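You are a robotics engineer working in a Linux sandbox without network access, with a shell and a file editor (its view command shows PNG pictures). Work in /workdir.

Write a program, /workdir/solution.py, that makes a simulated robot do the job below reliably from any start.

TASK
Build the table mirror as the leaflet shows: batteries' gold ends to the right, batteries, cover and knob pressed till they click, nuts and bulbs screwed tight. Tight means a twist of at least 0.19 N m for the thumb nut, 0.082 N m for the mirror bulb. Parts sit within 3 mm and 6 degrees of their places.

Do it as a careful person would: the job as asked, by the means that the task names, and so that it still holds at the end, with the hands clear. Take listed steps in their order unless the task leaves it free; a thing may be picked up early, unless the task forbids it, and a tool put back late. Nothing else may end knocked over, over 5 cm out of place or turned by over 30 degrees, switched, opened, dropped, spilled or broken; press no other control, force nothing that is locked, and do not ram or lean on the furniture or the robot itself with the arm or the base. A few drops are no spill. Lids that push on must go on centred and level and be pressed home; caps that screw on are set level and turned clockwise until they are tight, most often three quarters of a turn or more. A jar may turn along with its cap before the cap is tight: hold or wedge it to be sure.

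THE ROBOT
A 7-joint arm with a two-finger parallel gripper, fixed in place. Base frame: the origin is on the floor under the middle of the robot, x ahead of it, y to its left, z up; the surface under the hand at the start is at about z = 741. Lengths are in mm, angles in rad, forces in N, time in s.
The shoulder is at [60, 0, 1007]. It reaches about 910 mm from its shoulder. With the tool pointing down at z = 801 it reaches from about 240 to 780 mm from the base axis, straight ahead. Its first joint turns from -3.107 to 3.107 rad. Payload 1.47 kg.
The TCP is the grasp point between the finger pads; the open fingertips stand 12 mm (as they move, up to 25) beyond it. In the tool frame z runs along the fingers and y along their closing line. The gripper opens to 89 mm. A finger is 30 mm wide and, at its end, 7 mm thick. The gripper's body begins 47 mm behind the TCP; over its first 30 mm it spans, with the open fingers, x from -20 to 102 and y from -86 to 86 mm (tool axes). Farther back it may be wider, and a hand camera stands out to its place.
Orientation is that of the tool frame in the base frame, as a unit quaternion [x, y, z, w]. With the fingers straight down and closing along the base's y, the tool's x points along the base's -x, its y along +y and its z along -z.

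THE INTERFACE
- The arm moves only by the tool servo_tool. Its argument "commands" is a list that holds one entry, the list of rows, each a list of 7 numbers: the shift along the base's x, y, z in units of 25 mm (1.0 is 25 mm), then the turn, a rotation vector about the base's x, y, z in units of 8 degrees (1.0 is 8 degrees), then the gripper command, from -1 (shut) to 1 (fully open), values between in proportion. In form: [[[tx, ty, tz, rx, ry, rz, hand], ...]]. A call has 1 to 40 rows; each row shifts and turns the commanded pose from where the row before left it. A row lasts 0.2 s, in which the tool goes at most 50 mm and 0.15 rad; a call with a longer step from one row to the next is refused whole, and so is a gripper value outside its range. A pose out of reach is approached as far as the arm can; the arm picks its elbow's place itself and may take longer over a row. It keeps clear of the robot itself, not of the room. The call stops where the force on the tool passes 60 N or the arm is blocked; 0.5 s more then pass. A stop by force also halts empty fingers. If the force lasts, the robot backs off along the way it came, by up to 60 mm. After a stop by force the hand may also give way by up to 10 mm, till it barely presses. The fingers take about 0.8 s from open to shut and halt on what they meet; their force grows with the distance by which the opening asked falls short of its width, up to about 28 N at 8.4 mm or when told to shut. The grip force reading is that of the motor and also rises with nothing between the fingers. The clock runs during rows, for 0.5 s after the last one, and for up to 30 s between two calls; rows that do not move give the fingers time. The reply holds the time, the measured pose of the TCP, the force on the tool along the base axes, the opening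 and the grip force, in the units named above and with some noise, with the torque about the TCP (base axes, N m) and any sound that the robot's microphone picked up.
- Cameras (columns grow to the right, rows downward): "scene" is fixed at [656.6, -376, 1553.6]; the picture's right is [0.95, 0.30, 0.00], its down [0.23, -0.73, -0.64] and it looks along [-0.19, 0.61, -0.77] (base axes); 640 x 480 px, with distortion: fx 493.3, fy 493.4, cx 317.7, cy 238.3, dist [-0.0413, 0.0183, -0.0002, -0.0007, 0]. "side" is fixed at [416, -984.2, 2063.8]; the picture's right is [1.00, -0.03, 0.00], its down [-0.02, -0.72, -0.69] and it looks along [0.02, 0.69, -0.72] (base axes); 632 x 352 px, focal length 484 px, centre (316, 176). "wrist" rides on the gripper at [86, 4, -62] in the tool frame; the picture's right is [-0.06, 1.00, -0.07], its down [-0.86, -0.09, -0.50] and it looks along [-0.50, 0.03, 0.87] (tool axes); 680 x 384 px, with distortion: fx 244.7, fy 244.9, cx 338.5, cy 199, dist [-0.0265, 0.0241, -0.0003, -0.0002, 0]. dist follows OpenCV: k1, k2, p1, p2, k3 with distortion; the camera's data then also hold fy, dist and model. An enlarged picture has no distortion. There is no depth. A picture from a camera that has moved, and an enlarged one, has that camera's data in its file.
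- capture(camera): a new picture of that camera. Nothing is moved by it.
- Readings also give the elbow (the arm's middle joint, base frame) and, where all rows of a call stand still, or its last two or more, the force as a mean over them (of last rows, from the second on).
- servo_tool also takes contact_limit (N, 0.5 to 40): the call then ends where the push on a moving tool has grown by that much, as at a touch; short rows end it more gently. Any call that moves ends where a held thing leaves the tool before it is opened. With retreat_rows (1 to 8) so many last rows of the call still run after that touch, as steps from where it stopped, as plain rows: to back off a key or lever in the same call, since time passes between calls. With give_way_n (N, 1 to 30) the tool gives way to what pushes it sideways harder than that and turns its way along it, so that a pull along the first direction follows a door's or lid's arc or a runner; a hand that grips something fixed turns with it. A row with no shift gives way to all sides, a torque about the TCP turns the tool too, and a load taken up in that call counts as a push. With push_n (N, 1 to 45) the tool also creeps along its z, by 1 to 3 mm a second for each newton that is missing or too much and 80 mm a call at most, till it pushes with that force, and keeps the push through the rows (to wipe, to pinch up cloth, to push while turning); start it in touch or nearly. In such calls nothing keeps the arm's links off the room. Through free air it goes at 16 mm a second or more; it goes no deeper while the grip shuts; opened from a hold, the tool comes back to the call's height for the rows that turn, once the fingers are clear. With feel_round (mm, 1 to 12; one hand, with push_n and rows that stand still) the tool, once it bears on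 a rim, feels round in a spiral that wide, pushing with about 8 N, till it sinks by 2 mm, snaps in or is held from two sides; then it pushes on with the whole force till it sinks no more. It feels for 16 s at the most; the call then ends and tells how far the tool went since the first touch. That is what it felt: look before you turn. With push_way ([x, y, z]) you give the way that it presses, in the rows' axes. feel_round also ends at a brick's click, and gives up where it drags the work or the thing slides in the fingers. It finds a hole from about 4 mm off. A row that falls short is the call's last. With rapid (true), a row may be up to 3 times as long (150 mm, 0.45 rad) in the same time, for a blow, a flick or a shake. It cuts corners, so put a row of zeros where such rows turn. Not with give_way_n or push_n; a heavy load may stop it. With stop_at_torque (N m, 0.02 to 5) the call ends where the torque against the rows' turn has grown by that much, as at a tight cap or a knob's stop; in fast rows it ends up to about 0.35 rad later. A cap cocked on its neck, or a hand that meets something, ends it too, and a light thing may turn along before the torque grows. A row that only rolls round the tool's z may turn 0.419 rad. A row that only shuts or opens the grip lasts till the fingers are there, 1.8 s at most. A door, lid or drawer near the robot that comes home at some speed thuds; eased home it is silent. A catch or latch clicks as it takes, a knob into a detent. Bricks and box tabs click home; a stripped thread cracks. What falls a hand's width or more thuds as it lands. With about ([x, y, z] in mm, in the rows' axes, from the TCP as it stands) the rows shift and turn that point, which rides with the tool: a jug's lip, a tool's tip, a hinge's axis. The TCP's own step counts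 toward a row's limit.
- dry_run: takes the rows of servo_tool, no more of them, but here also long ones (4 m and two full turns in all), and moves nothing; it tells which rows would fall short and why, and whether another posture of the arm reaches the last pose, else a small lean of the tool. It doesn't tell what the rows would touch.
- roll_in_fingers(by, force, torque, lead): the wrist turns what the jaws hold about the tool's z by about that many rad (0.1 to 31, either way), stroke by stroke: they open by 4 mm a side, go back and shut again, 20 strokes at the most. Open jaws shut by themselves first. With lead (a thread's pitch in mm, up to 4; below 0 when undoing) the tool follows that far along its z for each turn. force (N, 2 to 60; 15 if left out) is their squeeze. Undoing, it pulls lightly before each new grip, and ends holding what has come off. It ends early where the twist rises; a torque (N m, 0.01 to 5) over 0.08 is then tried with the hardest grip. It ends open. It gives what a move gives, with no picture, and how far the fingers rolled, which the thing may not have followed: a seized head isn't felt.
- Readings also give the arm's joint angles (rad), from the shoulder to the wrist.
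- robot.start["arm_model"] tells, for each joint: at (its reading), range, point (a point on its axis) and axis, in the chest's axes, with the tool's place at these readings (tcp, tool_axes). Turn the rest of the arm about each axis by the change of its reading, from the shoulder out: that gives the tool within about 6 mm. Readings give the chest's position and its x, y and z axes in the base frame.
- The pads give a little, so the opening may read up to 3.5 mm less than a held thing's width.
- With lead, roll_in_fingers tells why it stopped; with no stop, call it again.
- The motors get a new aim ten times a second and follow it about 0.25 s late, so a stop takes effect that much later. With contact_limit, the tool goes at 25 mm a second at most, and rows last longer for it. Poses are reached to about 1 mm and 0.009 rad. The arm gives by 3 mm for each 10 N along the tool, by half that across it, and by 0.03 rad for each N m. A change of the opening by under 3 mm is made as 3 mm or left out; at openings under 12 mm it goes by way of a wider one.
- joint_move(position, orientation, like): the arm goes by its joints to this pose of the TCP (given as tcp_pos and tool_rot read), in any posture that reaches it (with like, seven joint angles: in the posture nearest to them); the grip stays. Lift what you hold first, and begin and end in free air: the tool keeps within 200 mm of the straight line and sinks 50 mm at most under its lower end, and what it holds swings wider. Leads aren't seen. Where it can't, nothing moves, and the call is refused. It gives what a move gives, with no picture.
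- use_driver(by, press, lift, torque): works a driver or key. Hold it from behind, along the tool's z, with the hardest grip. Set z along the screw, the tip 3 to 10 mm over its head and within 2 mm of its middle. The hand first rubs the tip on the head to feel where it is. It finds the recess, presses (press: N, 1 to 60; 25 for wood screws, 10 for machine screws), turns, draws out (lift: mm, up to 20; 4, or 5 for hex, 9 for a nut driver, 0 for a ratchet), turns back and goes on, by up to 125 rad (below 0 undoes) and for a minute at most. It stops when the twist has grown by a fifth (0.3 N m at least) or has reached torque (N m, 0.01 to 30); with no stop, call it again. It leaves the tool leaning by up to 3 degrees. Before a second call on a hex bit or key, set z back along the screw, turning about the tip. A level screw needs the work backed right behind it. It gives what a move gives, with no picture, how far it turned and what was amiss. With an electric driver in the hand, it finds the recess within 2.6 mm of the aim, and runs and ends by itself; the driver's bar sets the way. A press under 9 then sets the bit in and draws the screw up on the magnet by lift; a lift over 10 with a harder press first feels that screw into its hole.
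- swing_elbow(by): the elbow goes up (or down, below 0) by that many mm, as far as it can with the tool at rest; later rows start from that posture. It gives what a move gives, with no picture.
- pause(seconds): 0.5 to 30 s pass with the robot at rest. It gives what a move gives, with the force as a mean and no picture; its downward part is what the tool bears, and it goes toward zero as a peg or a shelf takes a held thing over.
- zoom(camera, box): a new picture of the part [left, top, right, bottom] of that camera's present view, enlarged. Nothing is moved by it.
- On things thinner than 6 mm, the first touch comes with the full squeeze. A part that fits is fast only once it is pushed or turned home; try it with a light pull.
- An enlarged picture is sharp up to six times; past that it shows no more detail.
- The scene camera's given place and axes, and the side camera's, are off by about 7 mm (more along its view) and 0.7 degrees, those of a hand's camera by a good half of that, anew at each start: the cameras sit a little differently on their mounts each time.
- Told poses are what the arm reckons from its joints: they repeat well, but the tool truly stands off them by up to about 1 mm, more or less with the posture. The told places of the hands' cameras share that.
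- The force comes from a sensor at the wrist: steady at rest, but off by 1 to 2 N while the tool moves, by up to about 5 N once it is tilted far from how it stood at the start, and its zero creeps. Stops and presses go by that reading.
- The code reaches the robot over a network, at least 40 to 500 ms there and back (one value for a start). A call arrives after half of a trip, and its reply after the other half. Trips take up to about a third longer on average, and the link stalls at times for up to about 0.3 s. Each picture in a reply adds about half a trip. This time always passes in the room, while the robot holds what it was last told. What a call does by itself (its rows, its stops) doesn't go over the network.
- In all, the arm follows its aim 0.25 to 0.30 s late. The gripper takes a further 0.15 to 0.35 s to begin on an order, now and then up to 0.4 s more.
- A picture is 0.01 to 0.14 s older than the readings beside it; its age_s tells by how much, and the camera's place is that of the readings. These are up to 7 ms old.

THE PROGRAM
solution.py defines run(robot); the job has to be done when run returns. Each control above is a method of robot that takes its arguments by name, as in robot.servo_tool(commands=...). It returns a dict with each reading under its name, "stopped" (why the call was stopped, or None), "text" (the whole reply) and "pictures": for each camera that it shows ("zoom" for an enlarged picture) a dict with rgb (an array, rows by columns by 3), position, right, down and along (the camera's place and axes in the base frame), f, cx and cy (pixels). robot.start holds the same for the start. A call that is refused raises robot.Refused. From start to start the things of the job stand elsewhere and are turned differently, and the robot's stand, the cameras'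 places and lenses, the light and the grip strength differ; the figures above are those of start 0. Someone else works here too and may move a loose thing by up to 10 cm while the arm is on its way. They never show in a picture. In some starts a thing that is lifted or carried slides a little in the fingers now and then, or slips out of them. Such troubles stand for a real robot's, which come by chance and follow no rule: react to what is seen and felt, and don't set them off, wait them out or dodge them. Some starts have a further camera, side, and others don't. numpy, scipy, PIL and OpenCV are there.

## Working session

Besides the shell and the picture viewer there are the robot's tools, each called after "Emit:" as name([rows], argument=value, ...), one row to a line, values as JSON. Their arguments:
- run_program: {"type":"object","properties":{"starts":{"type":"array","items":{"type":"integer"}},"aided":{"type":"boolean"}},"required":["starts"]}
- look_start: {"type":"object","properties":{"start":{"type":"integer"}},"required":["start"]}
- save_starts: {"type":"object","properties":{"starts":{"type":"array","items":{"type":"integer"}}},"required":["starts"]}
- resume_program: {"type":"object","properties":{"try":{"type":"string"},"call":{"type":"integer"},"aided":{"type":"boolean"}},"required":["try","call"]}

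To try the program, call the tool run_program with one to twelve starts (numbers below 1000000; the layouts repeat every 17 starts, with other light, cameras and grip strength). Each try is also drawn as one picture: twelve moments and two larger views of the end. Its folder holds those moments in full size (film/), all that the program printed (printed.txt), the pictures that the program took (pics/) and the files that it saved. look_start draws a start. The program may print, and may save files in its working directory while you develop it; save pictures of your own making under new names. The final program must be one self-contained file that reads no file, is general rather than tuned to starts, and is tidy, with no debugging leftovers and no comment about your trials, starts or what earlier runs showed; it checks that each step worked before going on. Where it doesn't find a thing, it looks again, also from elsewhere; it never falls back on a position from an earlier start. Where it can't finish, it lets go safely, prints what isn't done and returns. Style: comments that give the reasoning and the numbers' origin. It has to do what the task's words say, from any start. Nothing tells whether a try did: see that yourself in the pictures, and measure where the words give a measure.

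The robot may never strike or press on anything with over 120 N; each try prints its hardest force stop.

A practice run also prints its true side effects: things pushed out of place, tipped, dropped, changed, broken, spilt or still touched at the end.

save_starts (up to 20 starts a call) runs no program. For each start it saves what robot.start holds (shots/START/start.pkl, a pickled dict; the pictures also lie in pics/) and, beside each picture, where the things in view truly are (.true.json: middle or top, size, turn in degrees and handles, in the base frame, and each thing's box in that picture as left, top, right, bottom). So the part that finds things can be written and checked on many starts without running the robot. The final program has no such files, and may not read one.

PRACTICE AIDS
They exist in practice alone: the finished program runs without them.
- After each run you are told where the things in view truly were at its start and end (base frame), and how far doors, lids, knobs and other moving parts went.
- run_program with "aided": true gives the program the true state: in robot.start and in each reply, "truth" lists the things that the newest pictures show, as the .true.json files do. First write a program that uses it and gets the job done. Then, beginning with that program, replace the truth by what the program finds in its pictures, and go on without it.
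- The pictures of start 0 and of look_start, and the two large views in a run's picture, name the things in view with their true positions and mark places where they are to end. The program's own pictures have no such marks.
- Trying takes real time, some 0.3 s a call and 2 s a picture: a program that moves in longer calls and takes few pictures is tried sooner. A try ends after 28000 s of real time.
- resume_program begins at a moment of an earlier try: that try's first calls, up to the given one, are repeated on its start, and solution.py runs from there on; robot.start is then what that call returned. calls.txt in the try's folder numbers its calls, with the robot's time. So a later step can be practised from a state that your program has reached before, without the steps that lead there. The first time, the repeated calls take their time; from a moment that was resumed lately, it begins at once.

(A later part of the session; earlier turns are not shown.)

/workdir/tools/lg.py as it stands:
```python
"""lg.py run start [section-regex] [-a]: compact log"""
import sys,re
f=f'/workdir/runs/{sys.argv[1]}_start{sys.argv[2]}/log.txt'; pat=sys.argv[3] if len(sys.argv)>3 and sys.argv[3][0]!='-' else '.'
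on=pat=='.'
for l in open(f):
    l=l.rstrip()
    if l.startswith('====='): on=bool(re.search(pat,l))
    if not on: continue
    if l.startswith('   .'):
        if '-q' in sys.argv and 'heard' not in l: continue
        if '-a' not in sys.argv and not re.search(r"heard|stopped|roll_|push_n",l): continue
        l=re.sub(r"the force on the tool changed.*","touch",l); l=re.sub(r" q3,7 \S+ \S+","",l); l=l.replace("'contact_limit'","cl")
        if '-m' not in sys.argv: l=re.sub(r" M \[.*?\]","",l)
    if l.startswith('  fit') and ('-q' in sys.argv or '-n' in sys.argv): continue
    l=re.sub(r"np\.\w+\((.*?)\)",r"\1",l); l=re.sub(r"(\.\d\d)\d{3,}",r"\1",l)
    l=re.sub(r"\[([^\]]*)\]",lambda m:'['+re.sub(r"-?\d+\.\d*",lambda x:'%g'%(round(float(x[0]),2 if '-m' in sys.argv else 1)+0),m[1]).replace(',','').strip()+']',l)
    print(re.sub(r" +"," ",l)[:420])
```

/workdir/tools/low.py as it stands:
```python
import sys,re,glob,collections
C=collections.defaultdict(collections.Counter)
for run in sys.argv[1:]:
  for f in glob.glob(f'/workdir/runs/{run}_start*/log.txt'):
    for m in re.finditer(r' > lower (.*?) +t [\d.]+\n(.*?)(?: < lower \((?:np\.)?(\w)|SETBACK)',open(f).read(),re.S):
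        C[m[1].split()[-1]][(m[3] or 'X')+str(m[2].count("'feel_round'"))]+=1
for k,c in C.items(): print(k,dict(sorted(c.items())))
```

```bash
cd /workdir && cat src/f_bench.py src/g_grasps.py; cat tools/mock.py dev/log.py dev/goon.py tools/build.py tools/ed.py
```

```text
# ---------------------------------------------------------------------------
# The bench: what stands where, and how the hand gets about and looks at it.
# ---------------------------------------------------------------------------

class Bench:
    """All things that have been found, and the one in the hand with its pose in the tool's axes."""

    def __init__(self, robot):
        self.arm = Arm(robot)
        self.chain, self.lens = self.arm.chain, self.arm.lens
        self.table = 741.0          # as the task tells it, to about 1 cm, until it is measured
        self.things, self.mounted, self.failed_grips, self.base = [], [], [], None
        self.held = self.in_hand = self.taken_from = self.last_seen = None

    @property
    def scale(self):
        return self.base.scale if self.base else 1.0

    def of_kind(self, *kinds):
        return [thing for thing in self.things if thing.kind in kinds]

    def loose(self, near, *kinds):
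        """The parts that are not mounted yet, the nearest first."""
        return sorted((thing for thing in self.of_kind(*kinds or KIT) if thing not in self.mounted),
                      key=lambda thing: thing.solids().distance([near])[0])

    def missing(self):
        return {kind: lack for kind, count in KIT.items() if (lack := count - len(self.of_kind(kind)))}

    def forget(self, thing):
        """Strike out a part that is not where it was thought to be."""
        self.things.remove(thing)
        self.last_seen = thing.middle

    def obstacles(self, *left_out):
        table = Solids.box((-2e3, 2e3), (-2e3, 2e3), (self.table - 200, self.table))
        return table + all_solids(t for t in self.things if t is not self.held and t not in left_out)

    def hulls(self, width):
        """The hand and what it holds, with room for that to slide 15 mm down the fingers."""
        hulls = [hand_hull(round(width))]
        if self.held:
            hulls.append(Hull(all_solids(self.held.moved(shift(by * Z) @ self.in_hand) for by in (0, 15))))
        return hulls

    def outward(self, point):
        return unit((point - self.chain.shoulder) * [1, 1, 0])

    def within_reach(self, T):
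        """T, drawn towards the middle of the arm's range as far as is needed."""
        if self.chain.ease(T)[0] > 0:
            return T
        way = self.outward(T[:3, 3])
        way *= np.sign(430 - way @ (T[:3, 3] - self.chain.shoulder))
        poses = [shift(way * by) @ T for by in range(0, 240, 6)]
        return poses[np.argmax(self.chain.ease(poses) > 0)]

    def forearm_room(self, joints, obstacles):
        """The clearance of the wrist and the forearm, taken as 55 mm in radius."""
        points = self.chain.forward(np.atleast_2d(joints))[2]
        return obstacles.distance(np.linspace(points[5], points[3], 10).reshape(-1, 3)).min() - 55

    def climb(self, start, height):
        """Poses from start straight up to height, or inwards too where the reach ends."""
        poses = line(start, raised(start, height - start[2, 3]), 25) if height > start[2, 3] + 1 else []
        return [start] + [self.within_reach(T) for T in poses]

    def travel(self, goal):
        """Go up, across by the joints and down to goal, as low as leaves 18 mm round the hand and what it holds."""
        arm, obstacles = self.arm, self.obstacles()
        hulls = self.hulls(max(arm.width, arm.opening))
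        while min(hull.clearance(goal, obstacles, 3) for hull in hulls) < 3:
            goal = self.within_reach(raised(goal, 10))      # something is in the way there: stop higher
        most, way = 0.0, None
        for height in min(arm.aim[2, 3], goal[2, 3]) + np.arange(0, 420, 25):
            up, down = self.climb(arm.aim, height), self.climb(goal, height)
            first, last = self.chain.solve([up[-1], down[-1]])[0]
            joints = np.linspace(first, last, int(np.abs(last - first) @ [40, 25, 0, 25, 15, 15, 8]) + 3)
            across = list(self.chain.forward(joints)[0])
            bent = [T for leg in (up, down) for T in leg if np.hypot(*(T - leg[0])[:2, 3]) > 1]
            room = self.forearm_room(joints, obstacles)
            for T, hull in itertools.product(across + bent, hulls):
                if (room := hull.clearance(T, obstacles, min(room, 18))) <= most:
                    break
            if room > most:
                most, way = room, (up[1:], across, down[::-1])
            if room >= 18:
                break
        if way is None:
            raise Setback("there is no free way for the hand")
        up, across, down = way
        if up:
            arm.move(up)
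        if not arm.swing(down[0]):
            arm.move(across[1:-1] + down[:1])
        if down[1:]:
            arm.move(down[1:], rest=1)

    def viewpoint(self, point, distance, camera_side, aside=0.0, lean=0.0):
        """A tool pose that shows point 0.25 rad from the tool's axis, clear of the fingers, and aside rad sideways."""
        T = frame(-Z, level(camera_side)) @ turn(lean * Y)
        sight = unit([-0.25, np.tan(aside), 1])
        return shift(point) @ T @ shift(-self.lens.seat[:3, 3] - distance * sight)

    def stereo(self, thing):
        """Two tool poses that show the thing freely from directions 0.8 rad apart, the nearer pose first."""
        obstacles, screens, hull = self.obstacles(), self.obstacles(thing), hand_hull(round(OPEN))
        point, distance = thing.middle, 150 + 1.3 * thing.shape.radius
        now, best = np.array(self.arm.reading["joint angles"]), (np.inf, None)
        for farther, side, lean in itertools.product((0, 50, 100, 160), np.radians(range(0, 360, 30)), (0, 0.25)):
            cost = farther / 60 + lean
            if cost >= best[0]:
                continue
            pair = np.array([self.viewpoint(point, distance + farther, side, aside, lean) for aside in (-0.4, 0.4)])
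            joints, ease = self.chain.solve(pair)
            away = np.abs(joints - now).sum(1)
            cost += 0.15 * away.min()
            if cost < best[0] and ease.min() > 0 and min(hull.clearance(T, obstacles, 20) for T in pair) >= 20:
                spots = point + 8 * np.array([X, -X, Y, -Y]) + 8 * Z
                cost += sum(screens.hide((T @ self.lens.seat)[:3, 3], spots, 0).sum() for T in pair)
                best = min(best, (cost, pair[np.argsort(away)]), key=lambda choice: choice[0])
        if best[1] is None:
            raise Setback("the camera cannot get a view of it")
        return best[1]

    def look_down_on(self, point, distance, aside, lean):
        """Take the hand high over point, with the camera on its far side."""
        self.travel(self.within_reach(self.viewpoint(point, distance, heading(self.outward(point)), aside, lean)))
# ---------------------------------------------------------------------------
# Choosing a grasp that has room and reach both where a part lies and where it goes.
# ---------------------------------------------------------------------------

# A family of grasps: the closing line and the width there, the middle of the gripped faces,
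# the leans round the closing line (degrees), how far the fingertips pass that middle (best
# first), how far the pads may sit aside, and an extra cost. Costs only rank the choices. The
# pads give by 2 mm, so they must overlap a flat face by 5. Leaning, a finger's corner fits a gap.
Family = namedtuple("Family", "across width middle leans depths asides cost")
FAMILIES = {
    "battery": [Family(Y, 14, (0, 0, 0), (90, 80, 100), (5.5, 4, 2.5), (0, 6, 12, 18, 24, 29), 0),
                Family(Z, 48.6, (0, 0, 0), (0,), (5, 2, 0, -2), (0, 6, 11, 15), 0.3),
                *(Family(Y, 14, (0, 0, z), (45, 60, 120, 135), (4,), (13,), 0) for z in (-14, -7, 0, 7, 14))],
    "cover": [Family(Y, 12, (0, 0, 8.3), (0,), (4,), (0, 6), 0), Family(Y, 12, (0, 0, 8.3), (12,), (1,), (0,), 1),
              Family(X, 32, (0, 0, 8.3), (0, 12), (4, 1), (0,), 1)],
    "pillar": [Family(across, width, (2, 0, 115), (0, 12, 25, 45), (16, 8, 0), (0,), cost)
               for across, width, cost in ((Y, 20, 0), (-Y, 20, 0), (X, 26, 0.3), (-X, 26, 0.3))],
    "pane": [Family(Y, 4, (0, 0, 112), (0, 12), (16,), (0,), 0)],
    "bar": [Family(Y, 32, (0, 0, 8), (0,), (6, 3), (0, 12), 0)],
    "nut": [Family(Y, 26.8, (0, 0, 9.2), (0, 10, 20, 30), (7, 4, 1), (0, 5, 9, 12), 0)],
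    "knob": [Family(Y, 30, (0, 0, 8.5), (0, 10, 20, 30), (6.5, 3, -1), (0, 5, 9), 0)],
    "cup": [Family(Y, 40, (0, 0, 42), (0, 10, 20, 30, 45), (14, 6), (0, 6), 0)],
    "bulb": [Family(Y, 28, (0, 0, 40), (0, 10, 20), (12, 6), (0, 6), 0),
             Family(Y, 28, (0, 0, 32), (35, 45, 55), (6, 3.5, 1, -1.5), (0,), 0.1),
             Family(Y, 28, (0, 0, 36), (90, 75, 105, 60, 120), (9, 5, 2, 0, -2), (0, 12), 0.2),
             Family(Z, 62, (0, 0, 31), (0,), (9, 5, 2), (0, 6), 1.5)],
}
Grasp = namedtuple("Grasp", "cost T width")                 # T is the tool's pose in the part's axes
Stance = namedtuple("Stance", "cost which opening")         # one of several tool poses, and how wide to open there
Plan = namedtuple("Plan", "cost grasp start opening goal parting")
NO_STANCE = Stance(np.inf, None, None)
STEEPEST = 1.1      # leaning farther, the hand's body is on the table


def grasps(thing):
    found = []
    for family in FAMILIES[thing.kind]:
        down = -X if family.across[2] else -Z
        square = frame(down, np.cross(family.across, down), np.multiply(family.middle, thing.scale))
        width = family.width * thing.scale
        for lean, depth, aside in itertools.product(family.leans, family.depths, family.asides):
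            for signed_lean, signed_aside in itertools.product({lean, -lean}, {aside, -aside}):
                T = square @ turn(np.radians(signed_lean) * Y) @ shift([signed_aside, 0, depth - fingertip(width)])
                found.append(Grasp(family.cost + 0.25 * family.depths.index(depth) + min(aside / 12, 1) * aside / 12, T, width))
    return sorted(found, key=lambda grasp: grasp.cost)


def backed(T, by):
    """The tool pose T, drawn back by the steepest way that keeps the pads in their planes."""
    return shift(by * unit(Z - T[2, 1] * T[:3, 1])) @ T


def stand_off(T, rise):
    """Where the hand waits over its goal T: up, and back so that the camera sees past the part."""
    return shift((rise + 22) * Z - 20 * unit(T[:3, 0] * [1, 1, 0])) @ T


def tilts_of(poses):
    return np.arccos(np.clip(-poses[:, 2, 2], -1, 1))


def best_stance(bench, poses, width, obstacles, rise, limit=np.inf, gaps=(6, 3.5, 2)):
    """The best of these tool poses for the hand to come down to, round something of that width."""
    tilts = tilts_of(poses)
    usable = np.flatnonzero(tilts < STEEPEST)
    if not len(usable):
        return NO_STANCE
    joints, ease = bench.chain.solve([poses[usable], raised(poses[usable], rise + 12),
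                                      [stand_off(T, rise) for T in poses[usable]]])
    ease = ease.reshape(3, -1).min(0)
    costs = np.where(ease > 0, 0.8 * tilts[usable] + 2 * np.maximum(0.25 - ease, 0), np.inf)
    costs += 0.02 * np.abs(joints[:len(usable), 6] - bench.arm.reading["joint angles"][6])
    for failed in bench.failed_grips:       # what has not worked is tried again last
        away = np.linalg.norm(poses[usable, :3, 3] - failed[:3, 3], axis=1)
        costs += 0.5 * (away < 2) + (away < 6) * (np.abs(poses[usable, :3, 1] @ failed[:3, 1]) > 0.95)
    best = NO_STANCE
    for k in np.argsort(costs):
        T = poses[usable[k]]
        if costs[k] >= min(best.cost, limit):
            break
        way = [backed(T, 12)] + [raised(backed(T, 35), by) for by in (0, 30, 65, 105, 145)]
        # 0.5 mm is what poses are known to; with 2 mm there is room to spare.
        shut = hand_hull(round(width)).clearance(T, obstacles, 2)
        for rank, side_gap in enumerate(gaps if shut > 0.5 else ()):
            hull = hand_hull(round(width + 2 * side_gap))
            room = min(shut, hull.clearance(T, obstacles, 2))
            cost = costs[k] + 0.2 * rank + 0.5 * (2 - room) ** 2
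            if (room > 0.5 and cost < min(best.cost, limit) and bench.forearm_room(joints[k], obstacles) > 10
                    and all(hull.clearance(step, obstacles, 1) > 0.5 for step in way)):
                best = Stance(cost, usable[k], width + 2 * side_gap)
    return best


def suits_mounting(kind, grasp):
    """What is screwed must be held along its axis. A battery gets into its well only if held square by its sides."""
    if kind in THREADS:
        return np.abs(grasp.T[:2, 2:]).max() < 1e-3
    return kind != "battery" or np.abs(grasp.T[2, 1:]).max() < 1e-3


def plan_move(bench, thing, choices, rise, to_mount=False, left_out=(), limit=np.inf):
    """The cheapest way to take thing to a goal pose, from the first list of them that has a way, or None."""
    obstacles, turns = bench.obstacles(thing, *left_out), symmetries(thing.kind)
    if thing.lying and len(turns) > 2:
        thing.T = frame(thing.T[:3, 2], Z, thing.T[:3, 3])
    starts, best = thing.T @ turns, None
    options = [grasp for grasp in grasps(thing) if not to_mount or suits_mounting(thing.kind, grasp)]
    taking = functools.cache(lambda k: best_stance(bench, starts @ options[k].T, options[k].width, obstacles, 22))
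    for goals in choices:
        ends = np.concatenate([goal @ turns for goal in goals])
        if to_mount and thing.kind == "battery":        # from a leaning finger it would roll off askew
            ends = ends[np.abs(ends[:, 2, 1]) < 1e-3]
        for k, grasp in enumerate(options):
            if grasp.cost >= limit or tilts_of(ends @ grasp.T).min() >= STEEPEST or taking(k) is NO_STANCE:
                continue
            cost = grasp.cost + taking(k).cost
            leave = best_stance(bench, ends @ grasp.T, grasp.width, obstacles, rise, limit - cost, gaps=(3, 2, 1.5))
            if leave is not NO_STANCE:
                limit = cost + leave.cost
                best = Plan(limit, grasp, starts[taking(k).which], taking(k).opening, ends[leave.which], leave.opening)
        if best:
            break
    return best
"""mock.py layouts...: runs solution.py's logic against a kinematic stand-in (no pictures: fit and guesses are stubbed)"""
from collections import Counter as C
import faulthandler; faulthandler.dump_traceback_later(280,exit=True)
import sys,os,json,glob,pickle,time,re
os.environ['OMP_NUM_THREADS']=os.environ['OPENBLAS_NUM_THREADS']='1'
src=open('/workdir/solution.py').read(); cut=src.find('# dev hooks'); cut=len(src) if cut<0 else cut
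exec(compile(src[:cut],'/workdir/solution.py','exec'))
d=open('/workdir/tools/dev.py').read(); exec(d[d.index('def truth_things'):])
rng=np.random.default_rng(0); W=None; SLIP=float(os.environ.get('SLIP',0))
def fit(thing,views,reach,slide,tilt,others=None,about=None,resize=0.0,reseat=False):
    best=(1e9,None)
    for t in W.things:
        if t.kind==thing.kind and t.T[:3,2]@thing.T[:3,2]>0.8:
            for S in (symmetries(t.kind) if len(symmetries(t.kind))<3 else [np.eye(4)]):
                T=t.T@S
                if len(symmetries(t.kind))>2 and t.kind!='rack': T=frame(t.T[:3,2],thing.T[:3,0],t.T[:3,3])
                best=min(best,(np.linalg.norm(t.middle-thing.middle)+np.linalg.norm(turn_between(T,thing.T))*t.shape.radius*0.3,T,t),key=lambda x:x[0])
    if best[0]>reach*1.5: return 0.2
    thing.T=best[1].copy()
    if resize: thing.scale=best[2].scale
    return 0.95
class Layers:
    def __init__(s,views,centre,radius,cell): s.views,s.centre,s.radius,s.cell=views,centre,radius,cell
def guesses(bench,kind,L):
    centre,radius=L.centre,L.radius
    for t in W.things:
        if t.kind==kind and np.abs(t.middle-centre)[:2].max()<radius: yield Thing(kind,shift([.5,.5,0])@t.T,bench.scale)
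class Mock:
    class Refused(Exception): pass
    def __init__(s,st):
        s.start=S=pickle.load(open(f'/workdir/shots/{st%17}/start.pkl','rb')); tr={}
        for f in sorted(glob.glob(f'/workdir/shots/{st%17}/pics/*.true.json')):
            for t in json.load(open(f))['things']: tr[(t['name'],*t['centre'])]=t
        s.things=truth_things(list(tr.values())); s.base=s.things[0]; s.table=s.base.T[2,3]
        for t in tr.values():
            if 'leaflet' in t['name']: L=Thing('leaflet',frame(Z,level(np.radians(t['yaw'])),[*t['centre'][:2],s.table]),1.0); L.T=L.T@shift([0,-70,0]); s.things.append(L)
        for kinds,has in((('pillar','pane','bar'),None),(('cup','cover','knob','nut','battery','bulb'),1)):
            c=np.mean([t.middle for t in s.things if t.kind in kinds],0)
            if not any(t.kind=='tray' and np.hypot(*(t.middle-c)[:2])<150 for t in s.things):
                s.things.append(Thing('tray',frame(Z,np.cross(c*[1,1,0],Z),[*c[:2],s.table-11]),s.base.scale))
        s.T=pose(Rotation.from_quat(S['tool_rot']).as_matrix(),S['tcp_pos']); s.aim=s.T; s.seat=inverse(s.T)@camera_pose(S['pictures']['wrist'])
        s.chain=Chain(S); s.w=88.8; s.held=None; s.t=0; s.F=0; s.M=0; s.turned=0; s.n=0
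    def reply(s,stopped=None,text='',**k):
        s.n+=1
        return dict(t=round(s.t,1),tcp_pos=s.T[:3,3].round(2).tolist(),tool_rot=Rotation.from_matrix(s.T[:3,:3]).as_quat(),ft_force=[0,0,s.F],ft_torque=[0,0,s.M],width=s.w,gripper_force=0,stopped=stopped,text=text+(stopped or ''),**{'joint angles':s.chain.solve(s.T)[0][0].round(2)},**k)
    def capture(s,camera): return s.start
    def pause(s,seconds): s.t+=seconds; return s.reply()
    def zoom(s,camera,box):
        assert box[2]>box[0] and box[3]>box[1],box
        C=s.T@s.seat; return dict(pictures=dict(zoom=dict(rgb=np.full((20,30,3),200,np.uint8),f=100,cx=15,cy=10,position=C[:3,3],right=C[:3,0],down=C[:3,1],along=C[:3,2])))
    def set(s,T):
        if s.chain.ease(T)[0]<-0.15 and s.t>10: print('  !reach',s.t,T[:3,3].round(),s.chain.solve(T)[0].round(2))
        if 30<s.w<55 and not s.held and np.abs(put(inverse(s.base.T)@s.T,fingertip(s.w)*Z)/s.base.scale-[0,WELL_Y,25]).max()<4 and abs(T[2,3]-s.T[2,3])<.1: s.base.T=shift((T-s.T)[:3,3])@s.base.T
        s.T=T
        if s.held: s.held.T=T@s.rel
    def near_seat(s,t):
        for q in SEATS:
            p=s.base.at(*q.at)
            if q.kind==t.kind and np.hypot(*(p-t.T[:3,3])[:2])<4: return p[2]+{'nut':8,'bulb':5,'battery':4}.get(t.kind,0)
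    def floor_gap(s,t):
        z=s.near_seat(t)
        if z is not None: return t.T[2,3]-z
        return min(t.skin()[:,2].min()-s.table,all_solids([o for o in s.things if o is not t]).near(t.middle,150).distance(t.skin()).min())
    def drop(s):
        t=s.held; s.held=None
        while (g:=s.floor_gap(t))>0.3: t.T=raised(t.T,-g)
    def hand_gap(s,T): return hand_hull(round(s.w)).clearance(T,all_solids([t for t in s.things if t is not s.held]),1)
    def servo_tool(s,commands,contact_limit=None,push_n=None,stop_at_torque=None,**k):
        rows=np.array(commands[0]); assert 1<=len(rows)<=40 and np.abs(rows[:,6]).max()<=1; text=''; s.t+=0.7
        assert np.linalg.norm(rows[:,:3],axis=1).max()<=2 and np.linalg.norm(rows[:,3:6],axis=1).max()*np.radians(8)<=(0.15 if np.abs(rows[:,:5]).max()>0.02 else 0.419),rows
        for r in rows:
            s.t+=0.2; w=44.4*(r[6]+1)
            if w<1 and not s.held and s.w>1:
                s.w=0
                for t in s.things:
                    q=put(inverse(s.T),t.skin()); q=q[(abs(q[:,0])<16)&(q[:,2]<25)&(q[:,2]>-15)&(abs(q[:,1])<s.open/2)]
                    if t.kind in KIT and len(q): s.held,s.rel,s.w=t,inverse(s.T)@t.T,np.ptp(q[:,1])-.5; break
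            elif w>=1:
                if s.held and w>s.w+1: s.drop(); s.M=0
                if not s.held: s.w=s.open=w
            old=s.aim; s.aim=pose((turn(r[3:6]*np.radians(8))@s.aim)[:3,:3],s.aim[:3,3]+25*r[:3])
            if s.F:
                d=s.T[2,3]-s.aim[2,3]; text+='heard: snap\n'*int(s.F<12<=2.4*d); s.F=max(2.4*d,0)
                if 'snap' in text:
                    for t in s.things:
                        if t.kind=='battery' and s.near_seat(t): t.T=raised(t.T,s.near_seat(t)-4-t.T[2,3])
                if s.F: continue
            if s.held and s.held.kind in('nut','bulb') and r[5]<0 and abs(r[:2]).max()<.01 and s.near_seat(s.held) and s.floor_gap(s.held)<1:
                s.held.turned=getattr(s.held,'turned',0)-r[5]*np.radians(8); s.M=min(max(s.held.turned-12,0)*5,0.35)
                if stop_at_torque and s.M>stop_at_torque: s.aim=s.T; return s.reply('stopped in row 1: the torque')
            if s.held and rng.random()<SLIP and s.held.kind not in('pane',) and r[2]>0: s.drop(); s.w=0; s.aim=s.T; return s.reply('the held thing left the tool')
            if r[2]<0 and abs(r[:2]).max()<1e-3:
                for T in line(old,s.aim,0.7 if contact_limit else 5):
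                    prev=s.T; s.set(T)
                    if s.hand_gap(T)<-0.3 or (s.held and s.floor_gap(s.held)<-0.3):
                        s.set(prev)
                        if contact_limit: s.aim=s.T; return s.reply('stopped in row 1: the force on the tool changed')
                        s.F=2.4*(s.T[2,3]-s.aim[2,3]); break
            else:
                s.set(s.aim)
                if s.hand_gap(s.T)<-1.2: print('  !hit',round(s.t),s.T[:3,3].round(),s.hand_gap(s.T))
        return s.reply(text=text)
    def joint_move(s,position,orientation,like):
        s.t+=2; s.aim=pose(Rotation.from_quat(orientation).as_matrix(),position); s.set(s.aim); return s.reply()
    def roll_in_fingers(s,by,force,torque,lead):
        if 0<by<1: return s.reply('the twist rose')
        s.t+=30; s.turned+=1
        if s.held: s.last=s.held; s.held=None; s.w=s.open=s.w+8
        s.last.T=raised(s.last.T,-{'nut':4,'bulb':2.5}[s.last.kind])
        return s.reply(None if s.turned%2 else 'the twist rose')
exec(compile('\n'*src[:cut].count('\n')+src[cut:],'/workdir/solution.py','exec'))
for st in map(int,sys.argv[1:]):
    os.makedirs(f'/workdir/runs/mock_start{st}',exist_ok=True); os.chdir(f'/workdir/runs/mock_start{st}')
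    if '_L' in globals(): _L.clear()
    W=Mock(st); t0=time.time(); run(W); L=open('log.txt').read() if '_L' in globals() else ''
    print(st,'sim %.0f calls %d cpu %.0f'%(W.t,W.n,time.time()-t0),'lay',dict(C(re.findall(r'> lay_out (\w+)',L))),dict(C(re.findall('SETBACK in (.*)',L))),flush=True)
# dev hooks: log calls, views and fits to files
import pickle, time, traceback, builtins
np.set_printoptions(precision=2,suppress=True,linewidth=200)
_L={}
def note(*a):
    if 'f' not in _L: _L['f']=open('log.txt','w'); _L['p']=open('rec.pkl','wb'); _L['n']=0; _L['k']=0
    builtins.print(*a,file=_L['f'],flush=True)
def rec(*a): pickle.dump(a,_L['p']); _L['p'].flush()
_STD=('t:','tcp_pos','tool_rot','ft_force','ft_torque','width','gripper_force','joint angles','elbow','chest','mean force','joints allow')
_call=Arm.call
def _c(self,control,**k):
    r=_call(self,control,**k); R=self.reading
    opt={a:b for a,b in k.items() if a not in('commands','position','orientation','like')}
    extra=' | '.join(l for l in R['text'].split('\n') if l and not l.startswith(_STD))
    n=len(k['commands'][0]) if 'commands' in k else ''
    note('   .',R['t'],control[:5],n,opt or '',R['tcp_pos'],'err',self.tool[:3,3]-self.aim[:3,3],'F',self.force,'M',R['ft_torque'],'w',R['width'],R['gripper_force'],'q3,7',R['joint angles'][2],R['joint angles'][6],extra[:400])
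    return r
Arm.call=_c
_vi=View.__init__
def _v(self,picture,lens,width):
    _vi(self,picture,lens,width)
    if 'f' not in _L: note('')
    self.id=_L['n']; _L['n']+=1
    p=dict(picture); p['rgb']=cv2.imencode('.jpg',np.ascontiguousarray(p['rgb'][:,:,::-1]),[cv2.IMWRITE_JPEG_QUALITY,93,cv2.IMWRITE_JPEG_SAMPLING_FACTOR,cv2.IMWRITE_JPEG_SAMPLING_FACTOR_444])[1]
    rec('view',self.id,p,width)
View.__init__=_v
_fit=fit
def fit(thing,views,reach,slide,tilt,others=Solids(),about=None,**k):
    T0,s0,seat0=thing.T.copy(),thing.scale,views[0].lens.seat.copy(); m0=thing.middle
    sh=_fit(thing,views,reach,slide,tilt,others,about,**k); lens=views[0].lens
    rec('fit',_L['k'],dict(kind=thing.kind,T0=T0,s0=s0,T=thing.T,s=thing.scale,views=[v.id for v in views],args=(reach,slide,tilt),others=(others.T.astype('f4'),others.half.astype('f4'),others.round),about=about,k=k,share=sh,seat0=seat0,seat=lens.seat,told=lens.told_seat,balance=lens.balance))
    note('  fit',_L['k'],thing.kind,'v%d+%d'%(views[0].id,len(views)),'r',reach,'share %.2f'%sh,'at',thing.middle,'moved',thing.middle-m0,'turn',np.degrees(turn_between(T0,thing.T)),'s %.4f'%thing.scale if k.get('resize') else '')
    _L['k']+=1
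    return sh
def _rel(B,T): return put(inverse(B.base.T),T[:3,3])/B.scale
def _wrap(name,show=None):
    f=globals()[name]
    def g(B,*a,**k):
        lab=[getattr(x,'name',None) or getattr(x,'kind',None) or (x if isinstance(x,str) else '') for x in a]; t0=time.process_time()
        note('=====' if name in('mount','prepare') else ' >',name,*lab,'t',B.arm.reading['t'])
        if name=='mount': rec('state',B.arm.reading['t'],dict(things=[(t.kind,t.T,t.scale,t in B.mounted) for t in B.things],table=B.table,seat=B.lens.seat,told=B.lens.told_seat,balance=B.lens.balance,aim=B.arm.aim,opening=B.arm.opening))
        try: r=f(B,*a,**k)
        except Setback as e:
            if not hasattr(e,'told'): e.told=1; note('SETBACK in',name,':',e)
            raise
        if show: note(' <',name,show(B,r,*a),'cpu %.1f'%(time.process_time()-t0))
        return r
    globals()[name]=g
def _plan(B,p,t,*a):
    if not p: return None
    tl=lambda T: round(np.degrees(angle_between((T@p.grasp.T)[:3,2],-Z)))
    return 'cost %.2f g%.2f w%.0f open %.0f part %.0f tilt %d %d'%(p.cost,p.grasp.cost,p.grasp.width,p.opening,p.parting,tl(p.start),tl(p.goal)),put(p.grasp.T,fingertip(p.grasp.width)*Z)
for _n in 'mount prepare scan inspect take set_down lay_out recover draw_base_nearer press screw check_seat make_room put_back'.split(): _wrap(_n)
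_wrap('find',lambda B,r,*a:[t.middle.round() for t in r]); _wrap('plan_move',_plan)
_wrap('look_in_hand',lambda B,r:(put(B.in_hand,B.held.shape.middle*B.scale),B.in_hand[:3,2]*57.3))
_wrap('track_base',lambda B,r,*a:(r,B.base.T[:3,3],np.degrees(heading(B.base.T[:3,0]))))
_wrap('offset',lambda B,r,*a:np.array(r)*[1,1,57.3])
_wrap('lower',lambda B,r,*a:(r,_rel(B,B.arm.tool@B.in_hand)))
_run=run
def print(*a,**k): builtins.print(*[str(x).split(' Not done')[0] for x in a],**k)
def run(robot):
    note('start'); z=robot.zoom
    class R:
        def __getattr__(s,n): return getattr(robot,n)
        def zoom(s,**k):
            r=z(**k)
            if 'truth' in r: rec('truth',r.get('t'),_L['n'],r['truth'])
            return r
    try: _run(R())
    except Exception: note(traceback.format_exc()); builtins.print('exception',traceback.format_exc()[-300:])
_insist=insist
def insist(B,tries,step,*a):
    try: _insist(B,min(tries,5),step,*a)
    except Setback as e:
        if not a or a[0].kind not in('bulb','cup','nut','battery'): raise
        note('GAVEUP',a[0].name); builtins.print('gave up',a[0].name)
"""build.py [dev files...]: concatenates src/[a-y]_*.py (+ dev hooks) into solution.py"""
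import glob,sys
parts=[open(f).read().strip('\n') for f in sorted(glob.glob('/workdir/src/[0a-y]_*.py'))]
parts+=[open('/workdir/dev/'+f+'.py').read() for f in sys.argv[1:]]
s='\n\n\n'.join(parts)+'\n'
s=s.replace('"""\n\n\nimport','"""\n\nimport')
compile(s,'solution.py','exec'); open('/workdir/solution.py','w').write(s); print(len(s.splitlines()),'lines')
def sub(f,a,b,n=1):
    p='/workdir/'+(f if '/' in f else 'src/'+f)+'.py'; s=open(p).read()
    assert s.count(a)>=1 and (n==0 or s.count(a)==n),(f,s.count(a),a[:60])
    open(p,'w').write(s.replace(a,b))
def fn(f,name,new,indent=''):
    """replace a whole def"""
    import re
    p='/workdir/'+(f if '/' in f else 'src/'+f)+'.py'; s=open(p).read()
    m=re.search(r'^'+indent+r'def '+name+r'\(.*?(?=\n+(?:'+(indent+r'\S|' if indent else '')+r'\S)|\n*\Z)',s,re.S|re.M); assert m,name
    s=s[:m.start()]+new.strip('\n')+s[m.end():]
    open(p,'w').write(re.sub(r'\n{4,}','\n\n\n',s))
```

```bash
cd /workdir && ls runs | tail -15 && python3 tools/lg.py 019 62 'left bulb' -n | cut -c1-260 | tail -40
```

```text
019_start64
019_start66
mock_start0
mock_start1
mock_start10
mock_start14
mock_start15
mock_start16
mock_start2
mock_start4
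mock_start5
mock_start6
mock_start7
mock_start8
mock_start9
===== mount left bulb t 1071.8
 > inspect bulb t 1071.8
 > offset left bulb bulb t 1078.2
 < offset [368.4 -171.4 0] cpu 0.0
 > plan_move bulb t 1078.2
 < plan_move ('cost 0.00 g0.00 w28 open 40 part 34 tilt 0 0', array([0 0 28.3])) cpu 0.0
 > take bulb t 1078.2
 > look_in_hand t 1097.4
 < look_in_hand (array([0.3 0.4 21.8]), array([-1.3 -0.1 -57.3])) cpu 1.2
 > track_base t 1097.4
 < track_base (True, array([492.5 233.9 750.4]), -51.79) cpu 0.1
 > look_in_hand t 1102.9
 < look_in_hand (array([0.2 0.5 21.9]), array([-1.9 -0.1 -57.3])) cpu 1.4
 > track_base t 1102.9
 < track_base (True, array([492.6 233.8 750.4]), -51.79) cpu 0.1
 > lower left bulb t 1102.9
 . 1108.8 servo 9 {cl: 6} [495.4 303.7 991.4] err [0 0 0] F [-1.9 -0.8 -1] w 27.3 27.7 stopped in row 6: touch
 < lower (True, array([-52.2 44.9 186.2])) cpu 0.0
 > screw left bulb bulb t 1108.8
 . 1128.0 roll_ {'by': 6.28, 'force': 20, 'torque': 0.11, 'lead': 2.75} [495.8 304.2 988.5] err [0.4 0.6 -2.9] F [-1.1 -0.8 -1.4] w 40.8 0.1 fingers rolled: 6.283 | strokes: 3
 . 1157.6 roll_ {'by': 6.28, 'force': 20, 'torque': 0.11, 'lead': 2.75} [495.3 303.7 987] err [0.3 0.9 -2.1] F [-1.5 -0.7 -1.3] w 40.0 0.1 fingers rolled: 6.283 | strokes: 3
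 . 1193.7 roll_ {'by': 6.28, 'force': 20, 'torque': 0.11, 'lead': 2.75} [496.2 302 984.4] err [0 0 0] F [-1.2 -0.9 -1.6] w 40.0 0.1 fingers rolled: 4.695 | strokes: 4 | stopped: the twist at the wrist rose to the torque asked for
 > offset left bulb bulb t 1193.7
 < offset [1.9 0.5 0] cpu 0.0
 . 1206.1 roll_ {'by': 0.5, 'force': 20, 'torque': 0.165, 'lead': 2.75} [496.7 301.4 984.9] err [0 0 0] F [-1.8 -0.9 -1.3] w 41.1 0.1 fingers rolled: 0.105 | strokes: 2 | stopped: the twist at the wrist rose to the torque asked for
 > check_seat left bulb bulb t 1208.0
 > track_base t 1210.1
 < track_base (False, array([470.1 235.7 750.4]), -69.75) cpu 0.3
 > offset left bulb bulb t 1212.0
 < offset [1.2 2 3.7] cpu 0.0
 > offset left bulb bulb t 1215.3
 < offset [0.8 0.6 0.3] cpu 0.0
```

```bash
cd /workdir && cat src/a_geometry.py | sed -n 1,95p; cat tools/res.py; cat tools/sm.py
```

```text
import contextlib
import functools
import itertools
from collections import namedtuple

import cv2
import numpy as np
from scipy.spatial import cKDTree
from scipy.spatial.transform import Rotation

# ---------------------------------------------------------------------------
# Geometry. Poses are 4 x 4 matrices; lengths are in mm and angles in rad.
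# ---------------------------------------------------------------------------

X, Y, Z = np.eye(3)


def unit(v):
    v = np.asarray(v, float)
    return v / np.maximum(np.linalg.norm(v, axis=-1, keepdims=True), 1e-12)


def wrap(angle):
    return (angle + np.pi) % (2 * np.pi) - np.pi


def heading(v):
    return float(np.arctan2(v[1], v[0]))


def level(angle):
    """The horizontal unit vector with this heading."""
    return np.array([np.cos(angle), np.sin(angle), 0.0])


def pose(axes=np.eye(3), at=(0, 0, 0)):
    T = np.eye(4)
    T[:3, :3], T[:3, 3] = axes, at
    return T


def shift(by):
    return pose(at=by)


def raised(T, by):
    return shift(by * Z) @ T


def turn(rotvec):
    return pose(Rotation.from_rotvec(rotvec).as_matrix())


def frame(z, x, at=(0, 0, 0)):
    """The pose with this z axis whose x axis is as near as can be to x."""
    z = unit(z)
    y = unit(np.cross(z, x))
    return pose(np.c_[np.cross(y, z), y, z], at)


def inverse(T):
    return np.linalg.inv(T)


def put(T, points):
    return np.asarray(points, float) @ T[:3, :3].T + T[:3, 3]


def turn_between(A, B):
    """The rotation vector, in the base's axes, that takes pose A to pose B."""
    return Rotation.from_matrix(B[:3, :3] @ A[:3, :3].T).as_rotvec()


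def angle_between(a, b):
    return float(np.arccos(np.clip(unit(a) @ unit(b), -1, 1)))


def gap(A, B):
    return float(np.linalg.norm(A[:3, 3] - B[:3, 3]))


class Solids:
    """A set of boxes and cylinders (axis z), for clearances and sight lines."""

    def __init__(self, poses=(), halves=(), rounds=()):
        self.T = np.reshape(poses, (-1, 4, 4))
        self.half = np.reshape(halves, (-1, 3)).astype(float)
        self.round = np.array(rounds, bool)

    @staticmethod
    def box(xs, ys, zs):
        span = np.array([xs, ys, zs], float)
        return Solids(shift(span.mean(1)), np.ptp(span, axis=1) / 2, [False])

    @staticmethod
"""res.py run start t [last seat index] : writes dev/resume.py, prints the call number"""
exec(open('/workdir/tools/vf.py').read().split("if __name__")[0])
import base64
run,st,t=sys.argv[1],int(sys.argv[2]),float(sys.argv[3]); a,b=map(int,sys.argv[4:6])
V,F,O=load_rec(run,st); _,t,S=[o for o in O if o[0]=='state' and o[1]<=t+0.99][-1]
open('/workdir/dev/resume.py','w').write(f'''import base64
_S=pickle.loads(base64.b64decode({base64.b64encode(pickle.dumps(S))!r}))
SEATS=SEATS[{a}:{b}]
def prepare(B):
    S=_S
    for k,T,s,m in S['things']:
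        B.things.append(Thing(k,T,s))
        if m: B.mounted.append(B.things[-1])
    B.base=B.of_kind('base')[0]; B.table=S['table']; B.lens.seat,B.lens.told_seat,B.lens.balance=S['seat'],S['told'],S['balance']; B.arm.aim=S['aim']; B.arm.opening=S['opening']; B.last_seen=B.base.middle
''')
print([l for l in open(f'/workdir/runs/{run}_start{st}/calls.txt') if float(l.split()[1])<=t+0.01][-1])
"""sm.py run [starts]: setbacks and lay-outs per seat"""
import sys,re,glob,itertools
run=sys.argv[1]
for f in sorted(glob.glob(f'/workdir/runs/{run}_start*/log.txt'),key=lambda f:int(re.search(r'start(\d+)',f)[1])):
    st=re.search(r'start(\d+)',f)[1]
    if sys.argv[2:] and st not in sys.argv[2:]: continue
    ev=[]; cur='prep'; t=0
    for l in open(f):
        if m:=re.match(r'===== mount (.*) t (\d+)',l): cur,t=m[1],m[2]
        elif m:=re.match(r'SETBACK in (\w+) : (.*)',l): ev.append((cur,m[1]+':'+re.sub(r'\b(the|is|its) ','',m[2])[:34],t))
        elif 'Traceback' in l: ev.append((cur,'EXC',t))
        elif 'thud' in l: ev.append((cur,'thud',t))
    out=[]
    for c,g in itertools.groupby(ev,lambda e:e[0]):
        g=list(g); out.append(f'{c}@{g[0][2]}: '+', '.join(k+(f' x{n}' if (n:=len(list(h)))>1 else '') for k,h in itertools.groupby(e[1] for e in g)))
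    print(f'#{st}',' | '.join(out))
```

```bash
cd /workdir && python3 tools/lg.py 019 64 'pane' -n | cut -c1-220 | head -48; python3 tools/low.py 019 | grep -i pane | head
```

```text
===== mount pane t 423.7
 > inspect pane t 423.7
 > offset pane pane t 428.6
 < offset [305.1 -33.4 12.6] cpu 0.0
 > plan_move pane t 428.6
 < plan_move ('cost 0.02 g0.00 w4 open 16 part 10 tilt 0 0', array([0 0 101.9])) cpu 0.0
 > take pane t 428.6
 > look_in_hand t 446.7
 < look_in_hand (array([-1.6 0.5 61.8]), array([1.6 -0.4 -57.3])) cpu 0.1
 > track_base t 446.7
 < track_base (True, array([448.5 -70.1 732]), -80.32) cpu 0.1
 > lower pane t 446.7
 . 453.6 servo 40 {cl: 6} [494.5 -62.4 1022.8] err [0 0 0] F [0.8 0.5 0.5] w 4.0 25.6 stopped in row 19: touch
 > look_in_hand t 453.6
 < look_in_hand (array([-2.5 0.7 63.7]), array([2.2 -0.5 -57.2])) cpu 0.1
 . 469.1 servo 3 {'push_n': 6, 'push_way': [0 0 -1], 'feel_round': 3} [491.8 -60.4 1015.7] err [0 0 0] F [0.5 2.5 5.5] w 4.0 26.0 the tool went since the first touch: [-3.3 2.2 -6.2] | stopped in row 3: it sank and bears
 . 470.4 servo 40 {cl: 6} [492.1 -59.7 1015.7] err [0 0 0] F [0.6 1.1 1.1] w 4.0 26.5 stopped in row 3: touch
 > look_in_hand t 470.4
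 < look_in_hand (array([-13.3 0.7 61.2]), array([3.3 -0.6 -57.2])) cpu 1.0
 . 478.4 servo 3 {'push_n': 6, 'push_way': [0 0 -1], 'feel_round': 3} [488.7 -54.5 1009.8] err [0 0 0] F [0.5 3.4 5.2] w 4.0 25.7 the tool went since the first touch: [-3.1 4.8 -5.3] | stopped in row 3: it sank and bears
 < lower (False, array([-6.3 45.5 200.2])) cpu 1.2
 > look_in_hand t 485.5
 < look_in_hand (array([-8.1 0.7 59.6]), array([2 -0.6 -57.3])) cpu 1.2
 > track_base t 485.5
 < track_base (True, array([449.4 -73.8 732]), -80.76) cpu 0.1
 > lower pane t 485.5
 . 491.5 servo 40 {cl: 6} [496.4 -72.5 1053.9] err [0 0 0] F [1 0.1 0.8] w 4.0 25.6 stopped in row 8: touch
 > look_in_hand t 491.5
 < look_in_hand (array([-16.2 0.6 58]), array([2.8 -0.6 -57.2])) cpu 1.3
 . 507.7 servo 3 {'push_n': 6, 'push_way': [0 0 -1], 'feel_round': 3} [500.8 -71.6 1023] err [0 0 0] F [0.7 0.2 4.5] w 4.0 26.0 the tool went since the first touch: [4.2 0.2 -30.3] | stopped in row 3: it sank and bears a
 . 509.1 servo 40 {cl: 6} [501.2 -71.9 1022.7] err [0 0 0] F [0.7 0.1 1] w 4.0 25.8 stopped in row 4: touch
 > look_in_hand t 509.1
 < look_in_hand (array([-10.4 0.8 60.1]), array([-6.6 -0.5 -56.9])) cpu 1.1
 . 527.7 servo 3 {'push_n': 6, 'push_way': [0 0 -1], 'feel_round': 3} [504.8 -72.8 942.5] err [4 -1.2 -80.2] F [0.6 0.2 3] w 4.0 26.0 the tool went since the first touch: [3.4 -1 -80.3]
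 < lower (False, array([1.3 53.8 199.5])) cpu 2.4
 > look_in_hand t 538.0
 < look_in_hand (array([-9.5 1.2 62.8]), array([-7.1 -0.7 -56.9])) cpu 1.2
 > track_base t 538.0
 < track_base (True, array([449.9 -74 732]), -80.81) cpu 0.1
 > lower pane t 538.0
 . 548.6 servo 40 {cl: 6} [497.2 -77.8 980.8] err [0 0 0] F [-0.3 2.6 -0.2] w 4.0 26.2 stopped in row 31: touch
 > look_in_hand t 548.6
 < look_in_hand (array([-15.4 1.4 65.4]), array([-10.8 -0.6 -56.3])) cpu 1.2
 . 559.2 servo 3 {'push_n': 6, 'push_way': [0 0 -1], 'feel_round': 3} [495.7 -71.5 901.3] err [-1.7 8.2 -79.5] F [0.5 1.8 0.7] w 4.0 25.6 the tool went since the first touch: [-1.8 5.6 -75.1]
 < lower (False, array([-5.2 43.4 197.8])) cpu 1.2
SETBACK in mount : the pane does not go down into its place
 > recover t 568.9
 > put_back t 570.3
pane {'F1': 2, 'F2': 4, 'T0': 10}
```

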